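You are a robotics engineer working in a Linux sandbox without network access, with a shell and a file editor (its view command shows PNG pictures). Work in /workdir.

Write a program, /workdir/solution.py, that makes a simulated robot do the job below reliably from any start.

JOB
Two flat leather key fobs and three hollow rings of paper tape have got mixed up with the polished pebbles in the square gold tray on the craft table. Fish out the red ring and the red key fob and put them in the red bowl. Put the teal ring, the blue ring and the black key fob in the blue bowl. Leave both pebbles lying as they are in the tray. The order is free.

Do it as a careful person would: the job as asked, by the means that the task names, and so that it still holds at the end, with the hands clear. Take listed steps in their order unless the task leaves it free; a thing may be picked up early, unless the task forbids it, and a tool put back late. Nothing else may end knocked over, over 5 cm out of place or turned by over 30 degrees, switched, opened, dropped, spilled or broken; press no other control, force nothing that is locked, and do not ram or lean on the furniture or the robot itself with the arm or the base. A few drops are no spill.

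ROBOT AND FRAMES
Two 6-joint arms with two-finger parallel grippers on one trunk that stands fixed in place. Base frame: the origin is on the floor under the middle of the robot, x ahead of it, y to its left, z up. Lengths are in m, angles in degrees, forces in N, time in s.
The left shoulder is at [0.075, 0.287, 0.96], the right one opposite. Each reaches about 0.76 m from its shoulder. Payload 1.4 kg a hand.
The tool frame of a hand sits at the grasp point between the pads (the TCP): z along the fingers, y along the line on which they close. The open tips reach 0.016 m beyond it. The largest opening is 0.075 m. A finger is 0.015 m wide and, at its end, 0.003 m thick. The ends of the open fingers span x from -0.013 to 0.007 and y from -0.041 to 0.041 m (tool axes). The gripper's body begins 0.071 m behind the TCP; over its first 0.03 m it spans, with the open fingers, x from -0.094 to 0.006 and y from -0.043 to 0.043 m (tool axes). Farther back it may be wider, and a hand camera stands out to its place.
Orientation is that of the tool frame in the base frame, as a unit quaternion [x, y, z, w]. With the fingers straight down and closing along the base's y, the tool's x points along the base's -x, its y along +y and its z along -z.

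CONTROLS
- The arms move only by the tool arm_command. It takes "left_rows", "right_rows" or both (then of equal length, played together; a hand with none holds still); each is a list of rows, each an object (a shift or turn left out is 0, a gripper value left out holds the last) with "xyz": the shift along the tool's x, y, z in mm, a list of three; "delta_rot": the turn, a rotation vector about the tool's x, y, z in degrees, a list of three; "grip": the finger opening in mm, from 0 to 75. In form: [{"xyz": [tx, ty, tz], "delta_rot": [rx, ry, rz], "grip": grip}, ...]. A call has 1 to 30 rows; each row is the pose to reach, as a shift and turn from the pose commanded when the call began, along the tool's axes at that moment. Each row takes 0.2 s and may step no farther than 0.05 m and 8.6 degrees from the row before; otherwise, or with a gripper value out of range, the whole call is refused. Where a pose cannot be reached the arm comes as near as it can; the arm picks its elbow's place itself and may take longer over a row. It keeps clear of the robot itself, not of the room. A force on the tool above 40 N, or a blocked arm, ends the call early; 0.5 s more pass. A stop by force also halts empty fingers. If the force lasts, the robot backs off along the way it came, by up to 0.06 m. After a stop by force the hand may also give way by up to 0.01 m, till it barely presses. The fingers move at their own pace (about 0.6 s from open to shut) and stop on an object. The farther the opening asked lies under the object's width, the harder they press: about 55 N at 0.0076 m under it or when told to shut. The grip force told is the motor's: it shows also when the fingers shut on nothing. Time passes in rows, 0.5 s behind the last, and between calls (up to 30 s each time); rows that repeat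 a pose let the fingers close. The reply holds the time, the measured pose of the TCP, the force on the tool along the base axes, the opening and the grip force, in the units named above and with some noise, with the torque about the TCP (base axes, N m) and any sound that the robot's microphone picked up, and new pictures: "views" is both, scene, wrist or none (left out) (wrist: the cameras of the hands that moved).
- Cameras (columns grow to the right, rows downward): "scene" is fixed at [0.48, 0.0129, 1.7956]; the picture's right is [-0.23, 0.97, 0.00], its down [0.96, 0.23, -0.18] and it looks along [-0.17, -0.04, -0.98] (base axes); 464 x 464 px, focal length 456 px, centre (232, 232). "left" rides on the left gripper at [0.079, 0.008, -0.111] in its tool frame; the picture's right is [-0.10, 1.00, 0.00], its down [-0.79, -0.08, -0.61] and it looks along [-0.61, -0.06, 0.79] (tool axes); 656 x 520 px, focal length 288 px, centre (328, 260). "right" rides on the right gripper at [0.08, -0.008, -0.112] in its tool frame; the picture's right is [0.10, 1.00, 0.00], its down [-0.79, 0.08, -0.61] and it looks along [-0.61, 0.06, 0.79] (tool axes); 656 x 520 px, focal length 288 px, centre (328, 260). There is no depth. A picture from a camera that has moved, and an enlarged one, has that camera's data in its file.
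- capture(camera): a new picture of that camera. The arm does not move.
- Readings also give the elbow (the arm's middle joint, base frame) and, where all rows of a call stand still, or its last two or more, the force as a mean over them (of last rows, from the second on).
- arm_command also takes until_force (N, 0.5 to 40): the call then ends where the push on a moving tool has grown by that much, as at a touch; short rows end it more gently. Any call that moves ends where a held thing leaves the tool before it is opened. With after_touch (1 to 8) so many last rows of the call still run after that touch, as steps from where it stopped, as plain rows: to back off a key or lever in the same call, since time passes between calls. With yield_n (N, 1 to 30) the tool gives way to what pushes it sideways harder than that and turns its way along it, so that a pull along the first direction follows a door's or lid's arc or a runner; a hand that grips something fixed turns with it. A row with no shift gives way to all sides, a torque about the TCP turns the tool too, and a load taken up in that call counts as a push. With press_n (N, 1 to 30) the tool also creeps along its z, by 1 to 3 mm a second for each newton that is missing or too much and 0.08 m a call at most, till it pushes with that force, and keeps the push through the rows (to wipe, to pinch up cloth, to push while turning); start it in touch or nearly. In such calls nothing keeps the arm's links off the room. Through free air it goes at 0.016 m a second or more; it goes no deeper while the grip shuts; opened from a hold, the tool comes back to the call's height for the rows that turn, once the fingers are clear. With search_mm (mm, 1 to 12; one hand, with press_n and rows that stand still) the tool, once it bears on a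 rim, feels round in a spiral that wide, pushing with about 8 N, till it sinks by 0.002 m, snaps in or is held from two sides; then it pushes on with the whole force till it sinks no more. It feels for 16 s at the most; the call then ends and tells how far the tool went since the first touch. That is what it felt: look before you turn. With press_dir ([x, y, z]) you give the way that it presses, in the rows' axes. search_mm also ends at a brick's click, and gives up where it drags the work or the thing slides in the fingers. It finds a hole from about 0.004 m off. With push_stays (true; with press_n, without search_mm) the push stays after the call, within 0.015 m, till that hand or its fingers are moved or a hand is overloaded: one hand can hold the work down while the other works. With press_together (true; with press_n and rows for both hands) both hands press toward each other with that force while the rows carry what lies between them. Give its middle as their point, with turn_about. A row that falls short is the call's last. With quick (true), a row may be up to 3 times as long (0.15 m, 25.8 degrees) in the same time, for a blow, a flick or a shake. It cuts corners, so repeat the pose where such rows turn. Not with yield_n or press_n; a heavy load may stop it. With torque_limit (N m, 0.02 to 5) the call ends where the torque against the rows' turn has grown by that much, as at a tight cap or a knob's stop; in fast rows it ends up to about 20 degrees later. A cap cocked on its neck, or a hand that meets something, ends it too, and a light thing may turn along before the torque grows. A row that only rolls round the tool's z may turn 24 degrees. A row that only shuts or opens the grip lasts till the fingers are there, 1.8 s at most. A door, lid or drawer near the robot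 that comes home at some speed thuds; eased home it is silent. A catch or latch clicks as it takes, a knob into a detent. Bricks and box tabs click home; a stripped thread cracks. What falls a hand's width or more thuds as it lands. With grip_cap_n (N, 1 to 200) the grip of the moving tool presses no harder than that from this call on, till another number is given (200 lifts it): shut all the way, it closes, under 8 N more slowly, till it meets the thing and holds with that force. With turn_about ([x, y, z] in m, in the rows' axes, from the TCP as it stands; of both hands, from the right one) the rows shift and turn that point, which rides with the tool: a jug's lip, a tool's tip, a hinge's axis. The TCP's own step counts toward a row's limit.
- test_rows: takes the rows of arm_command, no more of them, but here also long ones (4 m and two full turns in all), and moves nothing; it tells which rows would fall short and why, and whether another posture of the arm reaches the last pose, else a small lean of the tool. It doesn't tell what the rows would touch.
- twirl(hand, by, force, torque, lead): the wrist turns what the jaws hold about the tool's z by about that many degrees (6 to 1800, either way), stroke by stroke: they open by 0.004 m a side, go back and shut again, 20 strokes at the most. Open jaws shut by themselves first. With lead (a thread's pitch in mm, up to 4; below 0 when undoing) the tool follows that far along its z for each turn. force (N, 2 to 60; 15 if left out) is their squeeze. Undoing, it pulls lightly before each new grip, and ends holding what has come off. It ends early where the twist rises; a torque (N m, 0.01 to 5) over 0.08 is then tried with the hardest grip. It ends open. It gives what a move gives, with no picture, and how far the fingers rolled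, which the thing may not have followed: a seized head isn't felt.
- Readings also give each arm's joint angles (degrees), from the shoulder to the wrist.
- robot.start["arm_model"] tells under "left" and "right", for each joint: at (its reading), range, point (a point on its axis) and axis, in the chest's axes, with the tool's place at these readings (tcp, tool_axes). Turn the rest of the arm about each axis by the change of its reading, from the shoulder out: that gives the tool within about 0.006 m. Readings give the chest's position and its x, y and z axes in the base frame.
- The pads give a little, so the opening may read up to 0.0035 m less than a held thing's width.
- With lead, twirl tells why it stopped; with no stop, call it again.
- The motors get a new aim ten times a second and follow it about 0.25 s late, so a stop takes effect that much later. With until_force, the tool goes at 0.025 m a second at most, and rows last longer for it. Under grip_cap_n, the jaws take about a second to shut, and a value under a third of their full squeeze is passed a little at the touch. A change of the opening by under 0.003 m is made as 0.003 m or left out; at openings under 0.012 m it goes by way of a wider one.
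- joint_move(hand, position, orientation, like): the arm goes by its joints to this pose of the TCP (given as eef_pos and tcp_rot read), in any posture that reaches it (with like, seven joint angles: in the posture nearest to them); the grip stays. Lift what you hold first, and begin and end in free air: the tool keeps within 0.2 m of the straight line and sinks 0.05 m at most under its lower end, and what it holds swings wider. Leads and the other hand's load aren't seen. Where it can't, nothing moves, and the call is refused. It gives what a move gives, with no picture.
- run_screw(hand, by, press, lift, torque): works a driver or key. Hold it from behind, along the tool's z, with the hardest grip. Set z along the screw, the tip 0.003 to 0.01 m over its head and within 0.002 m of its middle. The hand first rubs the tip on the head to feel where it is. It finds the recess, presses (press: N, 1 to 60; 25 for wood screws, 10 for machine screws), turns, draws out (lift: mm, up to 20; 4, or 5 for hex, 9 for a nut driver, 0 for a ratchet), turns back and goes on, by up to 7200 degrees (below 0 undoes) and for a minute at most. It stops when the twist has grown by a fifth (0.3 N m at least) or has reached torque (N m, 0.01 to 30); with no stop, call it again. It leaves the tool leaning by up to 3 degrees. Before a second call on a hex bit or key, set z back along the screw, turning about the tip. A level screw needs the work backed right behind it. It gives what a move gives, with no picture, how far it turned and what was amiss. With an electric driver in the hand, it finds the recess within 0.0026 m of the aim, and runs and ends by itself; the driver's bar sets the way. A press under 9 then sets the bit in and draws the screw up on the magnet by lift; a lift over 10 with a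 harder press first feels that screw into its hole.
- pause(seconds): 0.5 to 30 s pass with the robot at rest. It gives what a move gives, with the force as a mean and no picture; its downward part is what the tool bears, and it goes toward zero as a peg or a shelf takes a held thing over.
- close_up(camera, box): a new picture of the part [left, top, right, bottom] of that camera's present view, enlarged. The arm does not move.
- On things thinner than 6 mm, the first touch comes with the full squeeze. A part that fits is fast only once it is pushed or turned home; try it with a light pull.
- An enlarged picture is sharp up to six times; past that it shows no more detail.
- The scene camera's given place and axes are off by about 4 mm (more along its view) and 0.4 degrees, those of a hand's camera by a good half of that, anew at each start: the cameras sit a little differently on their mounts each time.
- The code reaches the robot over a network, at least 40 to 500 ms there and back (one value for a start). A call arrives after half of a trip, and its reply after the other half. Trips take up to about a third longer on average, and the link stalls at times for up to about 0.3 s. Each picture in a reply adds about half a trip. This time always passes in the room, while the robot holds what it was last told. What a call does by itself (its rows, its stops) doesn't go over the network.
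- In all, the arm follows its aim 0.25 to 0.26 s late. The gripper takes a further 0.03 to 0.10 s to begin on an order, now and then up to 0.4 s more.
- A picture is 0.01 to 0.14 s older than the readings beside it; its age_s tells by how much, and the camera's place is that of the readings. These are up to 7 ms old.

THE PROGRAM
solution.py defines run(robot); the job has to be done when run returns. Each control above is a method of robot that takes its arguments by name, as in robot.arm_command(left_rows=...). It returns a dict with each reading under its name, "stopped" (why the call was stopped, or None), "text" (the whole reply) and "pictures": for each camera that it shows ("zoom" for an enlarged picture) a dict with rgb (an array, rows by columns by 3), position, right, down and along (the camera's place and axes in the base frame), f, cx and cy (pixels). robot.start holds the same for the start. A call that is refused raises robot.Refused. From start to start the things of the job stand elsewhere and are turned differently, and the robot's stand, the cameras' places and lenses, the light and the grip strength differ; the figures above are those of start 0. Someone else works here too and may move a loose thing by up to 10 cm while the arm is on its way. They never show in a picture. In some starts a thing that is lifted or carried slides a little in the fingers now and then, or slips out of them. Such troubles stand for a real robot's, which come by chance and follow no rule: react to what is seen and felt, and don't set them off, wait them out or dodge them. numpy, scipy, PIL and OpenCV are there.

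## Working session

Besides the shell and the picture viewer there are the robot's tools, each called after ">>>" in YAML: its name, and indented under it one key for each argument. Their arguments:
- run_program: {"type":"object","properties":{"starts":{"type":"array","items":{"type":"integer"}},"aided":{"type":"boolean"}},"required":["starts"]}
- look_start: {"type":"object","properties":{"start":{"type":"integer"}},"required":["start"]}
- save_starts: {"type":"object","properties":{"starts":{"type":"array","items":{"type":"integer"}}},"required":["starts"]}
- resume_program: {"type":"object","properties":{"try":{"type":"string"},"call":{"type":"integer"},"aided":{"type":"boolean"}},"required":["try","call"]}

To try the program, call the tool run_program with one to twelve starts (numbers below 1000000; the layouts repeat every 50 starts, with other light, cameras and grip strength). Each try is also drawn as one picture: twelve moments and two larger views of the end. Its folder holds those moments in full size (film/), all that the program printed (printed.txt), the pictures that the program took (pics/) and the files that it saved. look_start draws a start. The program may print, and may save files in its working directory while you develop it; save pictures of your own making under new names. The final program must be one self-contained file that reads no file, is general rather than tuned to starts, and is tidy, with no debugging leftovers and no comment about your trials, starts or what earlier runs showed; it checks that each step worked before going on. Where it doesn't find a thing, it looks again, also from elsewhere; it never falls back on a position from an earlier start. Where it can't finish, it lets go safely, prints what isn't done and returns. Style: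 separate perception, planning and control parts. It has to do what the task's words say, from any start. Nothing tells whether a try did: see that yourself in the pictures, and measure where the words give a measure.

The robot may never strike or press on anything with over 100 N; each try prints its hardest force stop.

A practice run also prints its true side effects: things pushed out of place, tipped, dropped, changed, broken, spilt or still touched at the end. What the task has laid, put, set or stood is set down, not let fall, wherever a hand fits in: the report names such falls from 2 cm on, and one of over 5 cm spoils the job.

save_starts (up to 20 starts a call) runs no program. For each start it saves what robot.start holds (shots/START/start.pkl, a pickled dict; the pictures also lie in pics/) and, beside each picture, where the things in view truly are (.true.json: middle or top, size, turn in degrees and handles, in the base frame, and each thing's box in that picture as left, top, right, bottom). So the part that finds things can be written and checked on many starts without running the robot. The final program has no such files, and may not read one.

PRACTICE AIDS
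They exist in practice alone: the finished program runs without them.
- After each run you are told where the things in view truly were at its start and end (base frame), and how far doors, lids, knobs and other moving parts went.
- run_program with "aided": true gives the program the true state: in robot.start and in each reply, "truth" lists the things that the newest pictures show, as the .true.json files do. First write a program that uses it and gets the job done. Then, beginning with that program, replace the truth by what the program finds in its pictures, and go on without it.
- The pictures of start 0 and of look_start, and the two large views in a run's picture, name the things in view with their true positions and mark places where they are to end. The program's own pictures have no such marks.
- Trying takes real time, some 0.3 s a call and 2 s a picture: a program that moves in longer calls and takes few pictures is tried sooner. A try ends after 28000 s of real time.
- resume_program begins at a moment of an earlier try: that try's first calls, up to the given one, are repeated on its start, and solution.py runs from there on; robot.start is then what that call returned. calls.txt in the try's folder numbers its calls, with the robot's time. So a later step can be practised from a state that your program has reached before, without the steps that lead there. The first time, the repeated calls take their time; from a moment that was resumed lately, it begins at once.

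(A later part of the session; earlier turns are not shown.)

```bash
cd /workdir && cat src/a_head.py && sed -n 1,330p src/b_perception.py
```

```text
"""Sort the tape rings and key fobs out of the gold tray into the red and the blue bowl.

The scene camera surveys the table while the arms are out of its way. Close to a thing, the hand's
camera fits the known outlines to its picture, which tells where the hand truly is. Each thing is
taken, carried low and set down; the next survey checks the result. Lengths are in metres, angles in
radians.
"""
from dataclasses import dataclass, field, replace
from itertools import product

import cv2
import numpy as np
from scipy import ndimage
from scipy.spatial.transform import Rotation

UP = np.array([0.0, 0.0, 1.0])
DEG = np.pi / 180


# ======================================================================================
# Geometry, and the shapes of the things and of the hand
# ======================================================================================

def turn(vector):
    """Rotation matrix (or matrices) of a rotation vector."""
    return Rotation.from_rotvec(vector).as_matrix()


def turn_between(start, end):
    """Rotation vector, in base axes, that takes one orientation to another."""
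    return Rotation.from_matrix(end @ np.swapaxes(start, -1, -2)).as_rotvec()


def angle_between(start, end):
    return np.arccos(np.clip((np.trace(start.T @ end) - 1) / 2, -1, 1))


def unit(vector):
    return vector / np.maximum(np.linalg.norm(vector, axis=-1, keepdims=True), 1e-12)


def heading(angle):
    return np.array([np.cos(angle), np.sin(angle), 0.0])


def apart(a, b):
    """Level distance between two points."""
    return float(np.linalg.norm(a[:2] - b[:2]))


@dataclass(frozen=True, eq=False)
class Pose:
    p: np.ndarray
    R: np.ndarray

    def __matmul__(self, other):
        return Pose(self.place(other.p), self.R @ other.R)

    def place(self, points):
        return np.asarray(points) @ self.R.T + self.p

    def inverse(self):
        return Pose(-self.p @ self.R, self.R.T)

    def shifted(self, shift):
        return Pose(self.p + shift, self.R)

    def nudged(self, step, pivot=None):
        """Shifted by step[:3] and turned by step[3:] about the pivot, all in base axes."""
        pivot = self.p if pivot is None else pivot
        R = turn(step[3:])
        return Pose(pivot + step[:3] + R @ (self.p - pivot), R @ self.R)

    def step_to(self, other):
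        return np.r_[other.p - self.p, turn_between(self.R, other.R)]


def rounded_box(half_x, half_y, radii):
    """Anticlockwise outline of a rectangle with the given corner radii."""
    arcs = []
    for k, (sign, radius) in enumerate(zip(((1, 1), (-1, 1), (-1, -1), (1, -1)), radii)):
        angles = (k + (np.arange(12) + 0.5) / 12) * np.pi / 2
        centre = np.array(sign) * (np.array([half_x, half_y]) - radius)
        arcs.append(centre + radius * np.c_[np.cos(angles), np.sin(angles)])
    return np.vstack(arcs)


def circle(radius):
    return rounded_box(radius, radius, [radius] * 4)


def at_height(outline, *heights):
    return np.vstack([np.c_[outline, np.full(len(outline), z)] for z in heights])


def convex_outline(points):
    """Anticlockwise outline of the points as seen from above."""
    return cv2.convexHull(np.ascontiguousarray(points[:, :2], np.float32))[:, 0].astype(float)


@dataclass(frozen=True, eq=False)
class Shape:
    """A thing's form in its own frame."""
    name: str
    corners: np.ndarray  # their convex hull is its outline; of a bowl or tray, the rim
    core: np.ndarray     # points at which its colour shows from any side
    symmetry: float      # turn about its z after which it looks nearly the same; 0 for round things
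    wall: tuple = ()     # of a hollow thing: its inner and outer half width, its bottom and its top
    flare: float = 0.0   # how much its wall leans outward

    def half_width(self, points):
        """Distance of points from its axis, taken square for a square thing."""
        return np.linalg.norm(points[..., :2], np.inf if self.symmetry else 2, axis=-1)


TABLE_Z = 0.80
WORK_AREA = np.array([0.48, 0.0, TABLE_Z])

FOB_THICKNESS = 0.0035
FOB_OUTLINE = rounded_box(0.030, 0.020, (0.008, 0.016, 0.016, 0.008))
FOB = Shape("key fob", at_height(FOB_OUTLINE, FOB_THICKNESS / 2, -FOB_THICKNESS / 2),
            at_height(np.vstack([0.8 * FOB_OUTLINE, 0.4 * FOB_OUTLINE[::2]]), 0.0), np.pi)

RING_RADIUS, RING_BORE, RING_HEIGHT = 0.0218, 0.0148, 0.016
RING_WAIST = at_height(circle(RING_RADIUS), 0.0)
DOT_SIZE = 0.006
RING = Shape("ring", at_height(circle(RING_RADIUS), RING_HEIGHT / 2, -RING_HEIGHT / 2),
             at_height(circle((RING_RADIUS + RING_BORE) / 2)[::2], 0.006, -0.006), 0.0,
             (RING_BORE, RING_RADIUS, -RING_HEIGHT / 2, RING_HEIGHT / 2))

BOWL_RADIUS = 0.0599
BOWL_FLOOR_Z, BOWL_RIM_Z = TABLE_Z + 0.005, TABLE_Z + 0.0405
BOWL = Shape("bowl", at_height(circle(BOWL_RADIUS), 0.0), at_height(circle(0.9 * BOWL_RADIUS), 0.0), 0.0,
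             (BOWL_RADIUS - 0.003, BOWL_RADIUS, TABLE_Z - BOWL_RIM_Z, 0.0), 0.25)

TRAY_HALF = 0.135
TRAY_FLOOR_Z, TRAY_RIM_Z = TABLE_Z + 0.004, TABLE_Z + 0.045
TRAY_OUTLINE = rounded_box(TRAY_HALF, TRAY_HALF, [0.003] * 4)
TRAY = Shape("tray", at_height(TRAY_OUTLINE, 0.0), at_height(rounded_box(0.115, 0.115, [0.05] * 4), 0.0), np.pi / 2,
             (TRAY_HALF - 0.004, TRAY_HALF, TABLE_Z - TRAY_RIM_Z, 0.0))

PEBBLE_HEIGHT = 0.019


@dataclass(frozen=True, eq=False)
class Thing:
    shape: Shape
    colour: str
    pose: Pose

    @classmethod
    def lying(cls, shape, colour, point, level):
        """Level, over the point, with its lowest corner at this height."""
        return cls(shape, colour, Pose(np.r_[point[:2], level - shape.corners[:, 2].min()], np.eye(3)))

    @property
    def name(self):
        return f"{self.colour} {self.shape.name}"

    @property
    def corners(self):
        return self.pose.place(self.shape.corners)

    @property
    def bottom(self):
        return self.corners[:, 2].min()

    @property
    def tilt(self):
        return np.arccos(min(abs(self.pose.R[2, 2]), 1.0))

    def at(self, pose):
        return replace(self, pose=pose)

    def shifted(self, shift):
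        return self.at(self.pose.shifted(shift))

    def turned(self, R):
        """In another orientation, resting at the same height."""
        thing = self.at(Pose(self.pose.p, R))
        return thing.shifted((self.bottom - thing.bottom) * UP)

    def levelled(self):
        return self.at(Pose(self.pose.p, turn(np.arctan2(self.pose.R[1, 0], self.pose.R[0, 0]) * UP)))

    def hides(self, points, eye):
        """Which of the points its wall hides from the eye, or nearly so."""
        inner, outer, bottom, top = self.shape.wall
        own = self.pose.inverse()
        points, rays = own.place(points)[..., None, :], (own.place(eye) - own.place(points))[..., None, :]
        shares = np.clip((np.linspace(bottom, top, 5) - points[..., 2]) / (rays[..., 2] + 1e-9), 0, 1)
        widths = self.shape.half_width(points + shares[..., None] * rays)
        return (np.ptp(shares, axis=-1) > 0) & (widths.min(-1) < outer + 0.002) & (widths.max(-1) > inner - 0.002)


def in_sight(thing, points, eye, screens):
    """Which of these points of the thing are not hidden from the eye by any other of the screens."""
    hidden = np.zeros(np.broadcast(points, eye).shape[:-1], bool)
    for screen in screens:
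        if screen.name != thing.name:
            hidden |= screen.hides(points, eye)
    return ~hidden


def room_in(vessel, points):
    """Distance of points from the inner wall of a bowl or the tray; negative in the wall and beyond it."""
    local = vessel.pose.inverse().place(points)
    above = local[..., 2]
    inward = vessel.shape.wall[0] + vessel.shape.flare * np.minimum(above, 0) - vessel.shape.half_width(local)
    return np.where(above > 0, np.hypot(np.maximum(inward, 0), above), np.maximum(inward, above))


# A finger in tool axes, level by level from its end: z, least x, greatest x, thickness.
FINGER_LEVELS = np.array([
    (0.016, -0.005, 0.007, 0.003), (0.006, -0.014, 0.007, 0.0045), (-0.004, -0.023, 0.007, 0.0062),
    (-0.014, -0.032, 0.007, 0.009), (-0.024, -0.042, 0.008, 0.012), (-0.035, -0.055, 0.008, 0.017),
    (-0.045, -0.075, 0.010, 0.024), (-0.056, -0.094, 0.010, 0.031)])
FINGER_POINTS = np.array([(x, y, z) for z, back, front, thickness in FINGER_LEVELS
                          for x in np.linspace(back, front, 4) for y in (0.0, thickness)])
# The end of a finger as the hand's camera sees it; y counts from the pad.
FINGER_SILHOUETTE = np.array([(5.7, 6.2, -4.6), (5.9, 2.45, 15.3), (4.95, 0.1, 15.4), (-4.8, 0.0, 15.0),
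                              (-18.7, 0.0, 0.1)]) / 1000
TIP_CORNER = np.array([0.0065, 0.0, 0.016])
CAMERA_CENTRE = np.array([0.085, 0.0, -0.118])
CAMERA_RADIUS = 0.026
FULL_GAP = 0.075


def finger_points(gap, side):
    """Points on the finger at +y (side 1) or -y (side -1), in tool axes, eight for each level."""
    return (FINGER_POINTS + (0, gap / 2, 0)) * (1, side, 1)


# ======================================================================================
# Perception
# ======================================================================================

# How freely a fit may move something: standard deviations of shift (x, y, z) and turn (x, y, z).
FIXED = np.zeros(6)
SURVEYED = np.array([0.0007, 0.0007, 0.0005, 0, 0, 1 * DEG])
RESTING = np.array([0.002, 0.002, 0.002, 2 * DEG, 2 * DEG, 5 * DEG])
SLIDING = np.array([0.01, 0.01, 0.006, 0, 0, 15 * DEG])
ROCKING = np.array([0.01, 0.01, 0.008, 3 * DEG, 3 * DEG, 15 * DEG])
TUMBLED = np.array([0.006, 0.006, 0.008, 12 * DEG, 12 * DEG, 15 * DEG])
FLOATING = np.array([0.02, 0.02, 0.04, 0, 0, 15 * DEG])
IN_THE_FINGERS = np.array([0.003, 0.0006, 0.003, 1 * DEG, 10 * DEG, 1 * DEG])

SEEN = 0.6        # quality from which a thing counts as found
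WELL_SEEN = 0.85  # quality beyond which no better fit is sought
OUTLINE_POINTS = 64
WOOD = np.array([1.0, 0.82, 0.58])  # red, green and blue in neutral light


@dataclass(frozen=True, eq=False)
class View:
    """A picture with its camera."""
    rgb: np.ndarray
    pose: Pose
    focal: float
    centre: np.ndarray
    clear: np.ndarray    # 1 where the picture is of use, 0 where it shows the hand or the like
    screens: tuple = ()  # the things whose walls may hide others

    @classmethod
    def of(cls, picture, gains):
        axes = Rotation.from_matrix(np.column_stack([picture[k] for k in ("right", "down", "along")]))
        rgb = np.asarray(picture["rgb"], np.float32) * gains
        return cls(rgb, Pose(np.array(picture["position"], float), axes.as_matrix()), picture["f"],
                   np.array([picture["cx"], picture["cy"]]) - 0.5, np.ones(rgb.shape[:2], np.float32))

    def at(self, pose):
        return replace(self, pose=pose)

    def behind(self, screens):
        return replace(self, screens=tuple(screens))

    def shows(self, thing, points):
        return in_sight(thing, points, self.pose.p, self.screens)

    def project(self, points):
        local = self.pose.inverse().place(points)
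        return self.centre + self.focal * local[..., :2] / np.maximum(local[..., 2:], 0.01)

    def on_plane(self, pixels, z):
        """Where the rays through these pixels meet the level plane at height z."""
        flat = (np.asarray(pixels, float) - self.centre) / self.focal
        rays = np.concatenate([flat, np.ones_like(flat[..., :1])], -1) @ self.pose.R.T
        return self.pose.p + rays * (z - self.pose.p[2]) / np.minimum(rays[..., 2:], -0.05)

    def scale(self, point):
        """Pixels per metre at that point."""
        return self.focal / max(self.pose.inverse().place(point)[2], 0.05)

    def covered_by(self, points, grow=0):
        """Mask of the convex hull of these points, grown by so many pixels."""
        mask = np.zeros(self.clear.shape, np.uint8)
        pixels = np.round(np.clip(self.project(points), -9000, 9000)).astype(np.int32)
        return grown(cv2.fillConvexPoly(mask, cv2.convexHull(pixels), 1), grow)

    def without(self, *bodies, grow=5):
        clear = self.clear.copy()
        for points in bodies:
            clear[self.covered_by(points, grow)] = 0
        return replace(self, clear=clear)

    def rest_on(self, thing, level):
        """The thing moved along the line of sight till its lowest corner is at this height."""
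        z = thing.pose.p[2] + level - thing.bottom
        return thing.at(Pose(self.on_plane(self.project(thing.pose.p), z), thing.pose.R))


def grown(mask, pixels):
    width = 2 * int(round(pixels)) + 1
    return cv2.dilate(mask.astype(np.uint8), cv2.getStructuringElement(cv2.MORPH_ELLIPSE, (width, width))) > 0


def sample(image, pixels):
    """Values of the image at rows of pixel positions; 0 outside it."""
    pixels = pixels.astype(np.float32)
    return cv2.remap(image, pixels[..., 0], pixels[..., 1], cv2.INTER_LINEAR)


# ---- colours and edges

def white_balance(picture):
    """Gains that take a camera's colour cast out, from a picture that shows mostly the wooden table and floor."""
    pixels = cv2.GaussianBlur(np.asarray(picture["rgb"], np.float32), (0, 0), 1.5).reshape(-1, 3) + 1
    r, g, b = pixels.T
    wood = pixels[(1.1 * b < g) & (g < 1.8 * b) & (0.9 * g < r) & (r < 1.6 * g) & (70 < r) & (r < 245)]
    gains = WOOD / np.median(wood / wood[:, :1], axis=0) if len(wood) > 0.2 * len(pixels) else np.ones(3)
    return (gains / gains.mean()).astype(np.float32)


def colour_mask(view, colour):
    r, g, b = cv2.GaussianBlur(view.rgb, (0, 0), 0.7).transpose(2, 0, 1) + 1
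    if colour == "red":
        return (r > 1.9 * g) & (r > 1.9 * b)
    if colour == "blue":
        return (b > 1.2 * g) & (b > 1.3 * r)
    if colour == "teal":
        return (g > 1.3 * r) & (b > 1.15 * r) & (b < 1.2 * g)
    if colour == "black":
        most, least = np.maximum(np.maximum(r, g), b), np.minimum(np.minimum(r, g), b)
        return (most < 0.55 * np.quantile(r, 0.75)) & (most < 1.5 * least + 8)
    yellowish = g > 0.855 * r  # gold is yellower and brighter than the table, and white where it glares
    return yellowish & (g > np.median(g[~yellowish])) & (g > 0.85 * b)


def contrast_image(view, shape):
    """A first channel that counts where it rises from a thing to its background, and others that count either way."""
    r, g, b = view.rgb.transpose(2, 0, 1)
    if shape is TRAY:
        return np.dstack([b + r - 2 * g, 0 * r])
    if shape is BOWL:  # the table and its mirror image in the glaze are yellower than the rim
        return np.dstack([2 * (g - b), 0 * r])
    return np.dstack([np.minimum(r, g), 0.6 * view.rgb])


def dots_image(view, thing):
    """Near 1 along a row of white dots, such as the tape has round a ring's outer wall."""
    size = DOT_SIZE * view.scale(thing.pose.p)
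    width = 2 * int(0.6 * size) + 1
    dots = cv2.morphologyEx(view.rgb.min(2), cv2.MORPH_TOPHAT, np.ones((width, width), np.uint8)) > 60
    return np.minimum(2.5 * cv2.GaussianBlur(dots.astype(np.float32), (0, 0), 0.4 * size), 1)


def feature_image(view, thing):
    """Four channels: the thing's colour, the cosine and sine of twice the angle of edges, and white dots."""
    smooth = cv2.GaussianBlur(contrast_image(view, thing.shape), (0, 0), 1.2)
    dx, dy = (cv2.Sobel(smooth, -1, *order) / 8 for order in ((1, 0), (0, 1)))
    xx, yy, xy = (dx * dx).sum(2), (dy * dy).sum(2), (dx * dy).sum(2)
    strength = xx + yy + 3.5 ** 2
    image = np.dstack([colour_mask(view, thing.colour), (xx - yy) / strength, 2 * xy / strength,
                       dots_image(view, thing) if thing.shape is RING else 0 * xy])
    return cv2.GaussianBlur((image * view.clear[..., None]).astype(np.float32), (0, 0), 1.0)


def edge_features(normals):
    """What the middle two channels of a feature image hold on edges with these normals."""
    nx, ny = normals.T
    return np.c_[nx * nx - ny * ny, 2 * nx * ny]


def find_edges(view, image, pixels, normals, reach):
    """A steep, near edge of a contrast image along each normal. Gives (offset in pixels, edge found, spot is clear)."""
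    steps = np.arange(-reach - 2, reach + 2.1, 0.5)
    spots = pixels[:, None] + steps[None, :, None] * normals[:, None]
    clear = sample(view.clear, spots)
    slopes = ndimage.gaussian_filter1d(sample(image, spots), 1.5, axis=1, order=1)
    slope = np.maximum(slopes[..., 0], 0) + np.linalg.norm(slopes[..., 1:], axis=2)
    slope[ndimage.minimum_filter1d(clear, 7, axis=1) < 0.99] = 0
    peaks = np.where(slope == ndimage.maximum_filter1d(slope, 3, axis=1), slope, 0) / (1 + (steps / reach) ** 2 * 3)
    peak = peaks[:, 4:-4].argmax(1) + 4
    before, top, after = (slope[np.arange(len(peak)), peak + k] for k in (-1, 0, 1))
    usable = clear[:, len(steps) // 2] > 0.99
    found = usable & (top > 2) & (top >= before) & (top >= after)
    offset = steps[peak] + 0.25 * np.clip((before - after) / np.minimum(before - 2 * top + after, -1e-6), -2, 2)
    return offset, found, usable


# ---- fitting known shapes

def outline_of(view, thing, corners, count):
    """Evenly spread points round these corners of the thing as seen, and their outward normals in the picture."""
    pixels = view.project(thing.pose.place(corners))
    starts = cv2.convexHull(pixels.astype(np.float32), returnPoints=False).ravel()
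    ends = np.roll(starts, -1)
    sides = pixels[ends] - pixels[starts]
    lengths = np.linalg.norm(sides, axis=1)
    bounds = np.r_[0, np.cumsum(lengths)]
    along = (np.arange(count) + 0.5) / count * bounds[-1]
    side = np.clip(np.searchsorted(bounds, along) - 1, 0, len(starts) - 1)
    share = ((along - bounds[side]) / np.maximum(lengths[side], 1e-9))[:, None]
    points = corners[starts[side]] * (1 - share) + corners[ends[side]] * share
    return thing.pose.place(points), unit(np.c_[sides[side, 1], -sides[side, 0]])


def model_edges(view, thing, with_face=True):
    """Points on the edges that the thing shows, outline first, and their normals in the picture."""
    points, normals = outline_of(view, thing, thing.shape.corners, OUTLINE_POINTS)
    facing = thing.pose.R[:, 2] @ unit(view.pose.p - thing.pose.p)
    if thing.shape is RING and with_face and abs(facing) > 0.3:
        for radius, outward in ((RING_RADIUS, 1), (RING_BORE, -1)):
            face = outline_of(view, thing, at_height(circle(radius), np.sign(facing) * RING_HEIGHT / 2), 40)
            points, normals = np.vstack([points, face[0]]), np.vstack([normals, outward * face[1]])
    return points, normals


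def dots_in_view(view, thing):
    """Pixels along a ring's row of dots, and weights for how squarely they face the camera, which add up to 1 at most."""
    waist = thing.pose.place(RING_WAIST)
    facing = unit(waist - thing.pose.p) @ unit(view.pose.p - thing.pose.p)
    shown = view.shows(thing, waist) & (facing > 0.4) & (thing.shape is RING)
    return view.project(waist), shown * facing * np.pi / len(waist)


def normal_gradient(view, points, normals):
    """How many pixels each point travels along its normal per metre of shift in the room."""
    local = view.pose.inverse().place(points)
    depth = np.maximum(local[:, 2:], 0.01)
    inward = -(normals * local[:, :2]).sum(1, keepdims=True) / depth
    return (view.focal / depth * np.c_[normals, inward]) @ view.pose.R.T


def robust_step(jacobian, misfit, state, tolerance):
    """Change of the state, counted in standard deviations of its prior, that best explains the misfit."""
    step = np.zeros(len(state))
    for _ in range(6):
        weights = 2 / (1 + ((misfit - jacobian @ step) / tolerance) ** 2)
        weighted = jacobian.T * weights
        step = np.linalg.solve(weighted @ jacobian + np.eye(len(state)), weighted @ misfit - state)
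    return step


@dataclass
class Fit:
    view: View
    things: list
    support: list  # for each thing, the share of its edges in sight that the picture shows
    sight: list    # for each thing, the share of its edges that is in sight


def fit_outlines(view, things, freedoms, camera_freedom=FIXED, pivot=None, reaches=(8, 5, 4, 3, 3), aligned=0,
                 first_guess=FIXED):
    """Move the things and the camera, each within its freedom, till their edges lie on those of the picture.

    Edges are sought within each of the reaches (pixels) in turn, for the first `aligned` things only close by.
    The camera starts from the first guess, which counts in units of its freedom.
    """
    pivot = view.pose.p if pivot is None else pivot
    images = [contrast_image(view, thing.shape) for thing in things]
    spread = np.concatenate([camera_freedom, *freedoms, [0.3]])  # the last is a common offset of all edges
    state = np.r_[first_guess, np.zeros(len(spread) - 6)]
    fit = Fit(view.at(view.pose.nudged(first_guess * camera_freedom, pivot)), things, [], [])
    for widest in reaches:
        blocks, misfits, fit.support, fit.sight = [], [], [], []
        for k, (thing, image) in enumerate(zip(fit.things, images)):
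            reach = min(widest, 4) if k < aligned else widest
            points, normals = model_edges(fit.view, thing, with_face=reach <= 4)
            offset, found, clear = find_edges(fit.view, image, fit.view.project(points), normals, reach)
            shown = clear & fit.view.shows(thing, points)
            found &= shown
            offset -= state[-1] * spread[-1]
            gradient = normal_gradient(fit.view, points, normals)
            block = np.zeros((len(points), len(spread)))
            block[:, :6] = -np.c_[gradient, np.cross(points - pivot, gradient)]
            block[:, 6 * k + 6:6 * k + 12] = np.c_[gradient, np.cross(points - thing.pose.p, gradient)]
            block[:, -1] = 1
            blocks.append(block[found] * spread)
            misfits.append(offset[found])
            fit.support.append((found & (np.abs(offset) < 1.5)).sum() / max(shown.sum(), 0.4 * len(points)))
            fit.sight.append(shown.mean())
        state += robust_step(np.vstack(blocks), np.concatenate(misfits), state, max(0.5, widest / 5))
        steps = (state * spread)[:-1].reshape(-1, 6)
        fit.view = view.at(view.pose.nudged(steps[0], pivot))
        fit.things = [thing.at(thing.pose.nudged(step)) for thing, step in zip(things, steps[1:])]
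    return fit


# ---- searching

def best_match(view, thing, features, around, radius):
    """Slide the thing over the picture within a radius of a point. Gives (score, the thing where it fits best)."""
    region = view.covered_by(around + at_height(circle(radius), 0.0))
    if not region.any():
        return -1.0, thing
    points, normals = model_edges(view, thing)
    inside, middle = thing.pose.place(thing.shape.core), view.project(thing.pose.p)
    edge, core = view.project(points) - middle, view.project(inside) - middle
    beyond = (edge + normals * max(0.004 * view.scale(thing.pose.p), 2))[:OUTLINE_POINTS]
    dots, dot_weights = dots_in_view(view, thing)
    half = int(np.abs(np.vstack([beyond, edge, core, dots - middle])).max()) + 2
    if half > 400:
        return -1.0, thing
    edge_weights, core_weights = (shown / max(shown.sum(), len(shown) / 2)
                                  for shown in (view.shows(thing, points), view.shows(thing, inside)))
    cosines, sines = edge_weights * edge_features(normals).T
    template = np.zeros((2 * half + 1, 2 * half + 1, 4), np.float32)
    for channel, spots, weights in ((0, core, core_weights), (0, beyond, -0.5 / len(beyond)), (1, edge, cosines),
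                                    (2, edge, sines), (3, dots - middle, 0.65 * dot_weights)):
        columns, rows = np.round(spots + half).astype(int).T
        np.add.at(template, (rows, columns, channel), weights)
    left, top, width, height = cv2.boundingRect(region.astype(np.uint8))
    padded = cv2.copyMakeBorder(features, half, half, half, half, cv2.BORDER_CONSTANT)
    score = cv2.matchTemplate(padded[top:top + height + 2 * half, left:left + width + 2 * half], template, cv2.TM_CCORR)
    score[~region[top:top + height, left:left + width]] = -1
    row, column = np.unravel_index(score.argmax(), score.shape)
    place = view.on_plane((left + column, top + row), thing.pose.p[2])
    return float(score[row, column]), thing.at(Pose(place, thing.pose.R))


def level_orientations(shape):
    return [turn(yaw * UP) for yaw in np.arange(0, max(shape.symmetry, 0.01), 15 * DEG)]


def tilted_orientations(shape):
    """Orientations from level to steep; `tilts` holds for each tilt the step between its directions."""
    tilts = {0: 360, 20: 30, 40: 30, 60: 15, 75: 15, 88: 15} if shape is RING else {0: 360, 25: 60, 45: 60, 65: 60}
    return [turn(tilt * DEG * heading(direction * DEG)) @ spin for tilt, step in tilts.items()
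            for direction in range(0, 360, step) for spin in level_orientations(shape)]


def refine(view, thing, features, freedom):
    """Fit a roughly placed thing to the picture, a fob either way round. Gives (quality up to about 1, thing)."""
    widest = max(4, round({TRAY: 0.03, BOWL: 0.012}.get(thing.shape, 0.004) * view.scale(thing.pose.p)))
    reaches = (widest, max(4, widest // 2)) if thing.tilt > 30 * DEG else (widest,)
    guesses = [thing, thing.turned(thing.pose.R @ turn(np.pi * UP))] if thing.shape is FOB else [thing]
    fits = [fit_outlines(view, [guess], [freedom], reaches=(reach, reach, max(4, reach // 2), 4, 3, 3))
            for guess, reach in product(guesses, reaches)]
    fit = max(fits, key=lambda option: option.support[0])
    inside = fit.things[0].pose.place(thing.shape.core)
    core, shown = view.project(inside)[None], view.shows(thing, inside)
    coloured = sample(features, core)[0, :, 0] @ shown / max(sample(view.clear, core)[0] @ shown, 0.2 * len(inside))
    dots, dot_weights = dots_in_view(view, fit.things[0])
    dotted = (sample(features, dots[None])[0, :, 3] - 0.5 * sample(view.clear, dots[None])[0]) @ dot_weights
    return min(fit.support[0], 1.3 * coloured) + 0.25 * dotted, fit.things[0]


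def find(view, guess, radius, orientations=None, freedom=SLIDING):
    """Search within a radius of the guess for a thing that rests about as high, level unless told otherwise.
```

```bash
cd /workdir && sed -n 330,900p src/b_perception.py
```

```text
    Gives (quality, thing).
    """
    orientations = orientations or level_orientations(guess.shape)
    features = feature_image(view, guess)
    matches = [best_match(view, guess.turned(R), features, guess.pose.p, radius) for R in orientations]
    matches.sort(key=lambda match: -match[0])
    fits = [refine(view, best_match(view, thing, features, thing.pose.p, 0.012)[1], features, freedom)
            for _, thing in matches[:2 if len(matches) < 20 else 8]]
    return max(fits, key=lambda fit: fit[0])


def find_anyhow(view, guess, radius):
    """Like find, for a thing that may lie tilted."""
    level = find(view, guess, radius, freedom=ROCKING)
    if level[0] > WELL_SEEN:
        return level
    tilted = find(view, guess, radius, tilted_orientations(guess.shape), TUMBLED)
    return tilted if tilted[0] > level[0] + 0.05 else level


def recognise(view, item, radius, earlier_view):
    """Find a known item from a camera whose place may be off by the radius. Gives (quality, the item as seen).

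    It is taken to lie in another way than was thought only where the earlier view of it allows that too.
    """
    _, rough = best_match(view, item, feature_image(view, item), item.pose.p, radius)
    view = view.behind(screen.shifted(rough.pose.p - item.pose.p) for screen in view.screens)
    best = (-1.0, item)
    for height in (0.0, -0.009, 0.009, 0.018):
        sighting = find(view, view.rest_on(rough, rough.bottom + height), 0.012, [item.pose.R],
                        TUMBLED if item.tilt > 1 * DEG else ROCKING)
        best = max(best, sighting, key=lambda option: option[0])
        if best[0] > WELL_SEEN:
            return best
    quality, tumbled = find(view, item, radius, tilted_orientations(item.shape), TUMBLED)
    quality = min(quality, find(earlier_view, item, 0.012, [tumbled.pose.R], ROCKING)[0])
    return (quality, tumbled) if quality > best[0] + 0.05 else best


def find_pebbles(view, tray, known):
    """Outlines of whatever lies in the tray that is neither golden nor one of the known things."""
    r, g, b = cv2.GaussianBlur(view.rgb, (0, 0), 1.0).transpose(2, 0, 1)
    scale = view.scale(tray.pose.p)
    corners = tray.pose.place(at_height(0.88 * TRAY_OUTLINE, TRAY_FLOOR_Z - TRAY_RIM_Z))
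    floor = view.covered_by(corners) & (view.clear > 0)
    if not floor.any():
        return []
    mask = floor & (g < 0.8 * np.quantile(g[floor], 0.6)) & (b > 0.62 * r)
    for thing in known:
        mask &= ~view.covered_by(thing.corners, 0.002 * scale)
    labels, count = ndimage.label(grown(mask, 0.003 * scale))
    pebbles = []
    for label in range(1, count + 1):
        rows, columns = np.nonzero(mask & (labels == label))
        if len(rows) > 1e-4 * scale ** 2:
            pebbles.append(convex_outline(view.on_plane(np.c_[columns, rows], TRAY_FLOOR_Z + PEBBLE_HEIGHT / 2)))
    return pebbles


# ---- the hand's camera

def calibrate_mount(view, gap):
    """Pose of a hand's camera in the tool frame, from the fingertips in its picture. Gives (quality, pose)."""
    points, tangents = [], []
    for side in (1, -1):
        line = (FINGER_SILHOUETTE + (0, gap / 2, 0)) * (1, side, 1)
        for start, end, count in zip(line, line[1:], (8, 3, 5, 8)):
            points += [start + (end - start) * k / (count + 1) for k in range(1, count + 1)]
            tangents += [side * unit(start - end)] * count
    points, tangents = np.array(points), np.array(tangents)
    image, spread, state, shifted = contrast_image(view, None), 0.004, np.zeros(3), view
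    for reach in (14, 10, 6, 3, 3):
        pixels = shifted.project(points)
        along = shifted.project(points + 1e-4 * tangents) - pixels
        normals = unit(np.c_[along[:, 1], -along[:, 0]])
        offset, found, _ = find_edges(shifted, image, pixels, normals, reach)
        jacobian = -spread * normal_gradient(shifted, points, normals)
        state += robust_step(jacobian[found], offset[found], state, max(0.5, reach / 4))
        shifted = view.at(view.pose.shifted(spread * state))
    return np.mean(found & (np.abs(offset) < 0.8)), shifted.pose


def track_load(view, load):
    """The load as it sits in the fingers now, in which it may have slid and turned. All is in the tool frame."""
    fit = fit_outlines(view, [load], [IN_THE_FINGERS], reaches=(4, 3, 3))
    options = [(SEEN, load), (fit.support[0], fit.things[0])]
    if fit.support[0] < WELL_SEEN:
        features, matches = feature_image(view, load), []
        slides = np.array(list(product(range(-5, 13), [0], range(-5, 17)))) / 1000
        for angle in np.arange(-36, 37, 6) * DEG:
            guess = load.at(load.pose.nudged(np.array([0, 0, 0, 0, angle, 0])))
            points, normals = model_edges(view, guess)
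            seen = sample(features, view.project(points + slides[:, None]))[..., 1:3]
            doubts = np.linalg.norm(slides, axis=1) / 0.07 + abs(angle) / (200 * DEG)
            scores = (seen * edge_features(normals)).sum(2).mean(1) - doubts / 2
            matches.append((scores.max(), doubts[scores.argmax()], guess.shifted(slides[scores.argmax()])))
        for _, doubt, guess in sorted(matches, key=lambda match: -match[0])[:4]:
            fit = fit_outlines(view, [guess], [IN_THE_FINGERS], reaches=(4, 3, 3))
            options.append((fit.support[0] - doubt, fit.things[0]))
    quality, seen = max(options, key=lambda option: option[0])
    debug(f"    in hand {options[1][0]:.2f}{f' or {quality:.2f}' if len(options) > 2 else ''} {(load.pose.step_to(seen.pose) * np.repeat([1e3, 1 / DEG], 3)).round(1)}")
    return seen


def locate_camera(view, expected, seen, landmarks, freedom, camera_freedom):
    """Move a hand's camera so that a thing seen in its picture is where it is expected, and the landmarks too."""
    view = view.at(view.pose.shifted(expected.pose.p - seen.pose.p))
    things, freedoms, fits = [expected, *landmarks], [freedom] + [SURVEYED] * len(landmarks), []
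    for guess in np.vstack([np.zeros(3), np.eye(3), -np.eye(3)]):
        fits.append(fit_outlines(view, things, freedoms, camera_freedom, expected.pose.p, (16, 12, 8, 5, 4, 3, 3),
                                 aligned=1, first_guess=np.r_[0, 0, 0, guess]))
        if all(support > WELL_SEEN or sight < 0.5 for support, sight in zip(fits[-1].support, fits[-1].sight)):
            break
    return max(fits, key=lambda fit: 2 * fit.support[0] + sum(fit.support[1:]))


# ---- the scene camera

@dataclass
class Scene:
    tray: Thing = None
    bowls: dict = field(default_factory=dict)    # by colour
    items: dict = field(default_factory=dict)    # by name
    views: dict = field(default_factory=dict)    # by name, the picture in which each item was found
    pebbles: list = field(default_factory=list)  # outlines

    @property
    def vessels(self):
        return [*self.bowls.values(), self.tray]

    def vessel_at(self, point):
        """The vessel that the point is in or above, or None."""
        for vessel in self.vessels:
            if room_in(vessel, np.r_[point[:2], vessel.pose.p[2] - 0.001]) > 0:
                return vessel
        return None

    def floor_at(self, point):
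        vessel = self.vessel_at(point)
        return TABLE_Z if vessel is None else TRAY_FLOOR_Z if vessel is self.tray else BOWL_FLOOR_Z

    def rim_under(self, item):
        """Height of the highest rim that the item covers as seen from above, or None."""
        rims = []
        for vessel in self.vessels:
            widths = vessel.shape.half_width(vessel.pose.inverse().place(item.corners))
            if widths.min() < vessel.shape.wall[1] and widths.max() > vessel.shape.wall[0]:
                rims.append(vessel.pose.p[2])
        return max(rims, default=None)

    def level_under(self, item):
        """Height of the floor or the rim on which the item rests."""
        rim = self.rim_under(item)
        return rim if rim and item.pose.p[2] > rim - 0.008 else self.floor_at(item.pose.p)

    def bowl_of(self, item):
        """The bowl in which the item lies, or None."""
        return self.vessel_at(item.pose.p) if self.level_under(item) == BOWL_FLOOR_Z else None

    def settle(self, item, view):
        """An item of that view where it rests: on a floor or, if it looks large enough for that, up on a rim."""
        low = view.rest_on(item, self.floor_at(view.rest_on(item, TRAY_FLOOR_Z).pose.p))
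        rim = self.rim_under(view.rest_on(item, BOWL_RIM_Z))
        if rim and fit_outlines(view, [low], [FLOATING], reaches=(6, 5, 4, 3, 3)).things[0].bottom > low.bottom + 0.022:
            return view.rest_on(item, rim + item.bottom - item.levelled().bottom)
        return low

    @property
    def screens(self):
        return [thing for thing in (*self.vessels, *self.items.values()) if thing.shape.wall]

    def others(self, item):
        return [thing for thing in self.items.values() if thing.name != item.name]

    def landmarks(self, item):
        """Things near the item whose places are known well."""
        level = [thing for thing in self.others(item) if thing.tilt < 1 * DEG and not self.bowl_of(thing)]
        return [thing for thing in [*level, *self.bowls.values()] if apart(thing.pose.p, item.pose.p) < 0.15]

    def shift_bowl(self, bowl, shift):
        """Take note that a bowl has been moved with what lies in it."""
        for thing in list(self.items.values()):
            if self.vessel_at(thing.pose.p) is bowl:
                self.items[thing.name] = thing.shifted(shift)
        self.bowls[bowl.colour] = bowl.shifted(shift)


class Surveyor:
    """Finds the tray, the bowls and the things with the scene camera."""

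    def __init__(self, robot):
        self.robot = robot
        self.gains = white_balance(robot.start["pictures"]["scene"])
        self.at_start = self.overview = View.of(robot.start["pictures"]["scene"], self.gains)
        self.close_ups = []

    def capture(self):
        self.overview = View.of(self.robot.capture(camera="scene")["pictures"]["scene"], self.gains)
        self.close_ups = []

    def close_up(self, point, half_width=0.085):
        """An enlarged picture of the surroundings of the point; one taken since the last capture serves again."""
        for width, middle, view in self.close_ups:
            if width == half_width and apart(middle, point) < 0.02:
                return view
        size = np.array(self.overview.clear.shape[::-1])
        half = min(half_width * self.overview.scale(point), size.min() / 2)
        middle = np.clip(self.overview.project(point), half, size - half)
        box = [int(edge) for edge in np.r_[middle - half, middle + half]]
        view = View.of(self.robot.close_up(camera="scene", box=box)["pictures"]["zoom"], self.gains)
        self.close_ups.append((half_width, point, view))
        return view

    def find_vessel(self, shape, colour):
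        """A bowl or the tray, or None."""
        rim, half_width = (BOWL_RIM_Z, 0.085) if shape is BOWL else (TRAY_RIM_Z, 0.19)
        guesses = [Thing.lying(shape, colour, WORK_AREA + (0, y, 0), rim) for y in (-0.3, 0.0, 0.3)]
        quality, vessel = max((find(self.overview, guess, 0.3) for guess in guesses), key=lambda option: option[0])
        if quality < SEEN / 2:
            return None
        vessel = self.overview.rest_on(vessel, rim)
        view = self.close_up(vessel.pose.p, half_width)
        closer_quality, closer = find(view, vessel, 0.02, [vessel.pose.R])
        debug(f"  {vessel.name} {closer_quality:.2f} {view.rest_on(closer, rim).pose.p.round(4)} first {quality:.2f}")
        return view.rest_on(closer, rim) if closer_quality > SEEN else vessel if quality > SEEN else None

    def patches(self, scene, colour, masked):
        """Where the overview shows the colour in the tray, or on the table where it was not at the start."""
        view = self.overview.without(*masked, grow=1)
        area = view.covered_by(np.r_[scene.tray.pose.p[:2], TABLE_Z] + at_height(rounded_box(0.2, 0.55, [0] * 4), 0.0))
        fresh = area & ~grown(colour_mask(self.at_start, colour), 2) | view.covered_by(scene.tray.corners)
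        mask = colour_mask(view, colour) & fresh & (view.clear > 0)
        labels, count = ndimage.label(grown(mask, 2))
        spots = sorted((np.argwhere(mask & (labels == label + 1))[:, ::-1] for label in range(count)), key=len)[::-1]
        return [view.on_plane(pixels.mean(0), TABLE_Z + 0.015) for pixels in spots[:4] if len(pixels) > 20]

    def places(self, scene, colour, tilted):
        """Where to seek a thing of this colour: (view, middle, radius, the bowl that it would lie in)."""
        alike = [item.corners for item in scene.items.values() if item.colour == colour]
        masked = alike + [np.vstack([bowl.corners, bowl.pose.place(at_height(circle(0.049), TABLE_Z - BOWL_RIM_Z))])
                          for bowl in scene.bowls.values()]
        if not tilted:
            yield self.close_up(scene.tray.pose.p, 0.19).without(*masked, grow=2), scene.tray.pose.p, 0.17, None
        for bowl in scene.bowls.values():
            yield self.close_up(bowl.pose.p).without(*alike, grow=2), bowl.pose.p, 0.04, bowl
        for point in self.patches(scene, colour, masked):
            yield self.close_up(point).without(*masked, grow=2).behind([scene.tray]), point, 0.03, None

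    def sightings(self, scene, shape, colour, tilted):
        """What looks most like the ring or fob in each place: (quality, thing, view)."""
        for view, middle, radius, bowl in self.places(scene, colour, tilted):
            guess = Thing.lying(shape, colour, middle, scene.floor_at(middle))
            quality, item = (find(view, guess, radius, tilted_orientations(shape), TUMBLED) if tilted
                             else find(view, guess, radius))
            item = scene.settle(item, view)
            if bowl is None or room_in(bowl, item.corners).min() > -0.005:
                yield quality - 0.05 * tilted, item, view

    def find_item(self, scene, shape, colour, covered):
        """The first good sighting, level or else tilted, or the best one; its quality is 0 if there is none."""
        best = (0.0, None, None)
        for tilted in (False, True):
            for sighting in self.sightings(scene, shape, colour, tilted):
                best = max(best, sighting, key=lambda option: option[0])
                if best[0] > WELL_SEEN:
                    return best
            if covered and (shape is FOB or best[0] > SEEN):
                break
        return best

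    def survey(self, wanted, covered, before):
        """The scene with the wanted things (shape, colour) that are in sight.

        The things named in `covered` may lie under others, and are sought briefly. A vessel that cannot be
        seen now is taken to stand as in the scene before.
        """
        self.capture()
        scene = Scene(self.find_vessel(TRAY, "gold") or before.tray)
        if scene.tray is None:
            return scene
        for colour in ("red", "blue"):
            bowl = self.find_vessel(BOWL, colour) or before.bowls.get(colour)
            if bowl:
                scene.bowls[colour] = bowl
        for shape, colour in sorted(wanted, key=lambda kind: kind[0] is FOB):
            name = f"{colour} {shape.name}"
            quality, item, view = self.find_item(scene, shape, colour, name in covered)
            debug(f"  {name} {quality:.2f}", "" if item is None else f"{item.pose.p.round(4)} tilt {item.tilt / DEG:.0f}")
            if quality > WELL_SEEN or quality > SEEN and (name not in covered or scene.bowl_of(item)):
                scene.items[name], scene.views[name] = item, view
        scene.pebbles = find_pebbles(self.close_up(scene.tray.pose.p, 0.19), scene.tray, scene.items.values())
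        debug("  pebbles", [p.mean(0).round(3) for p in scene.pebbles])
        return scene
```

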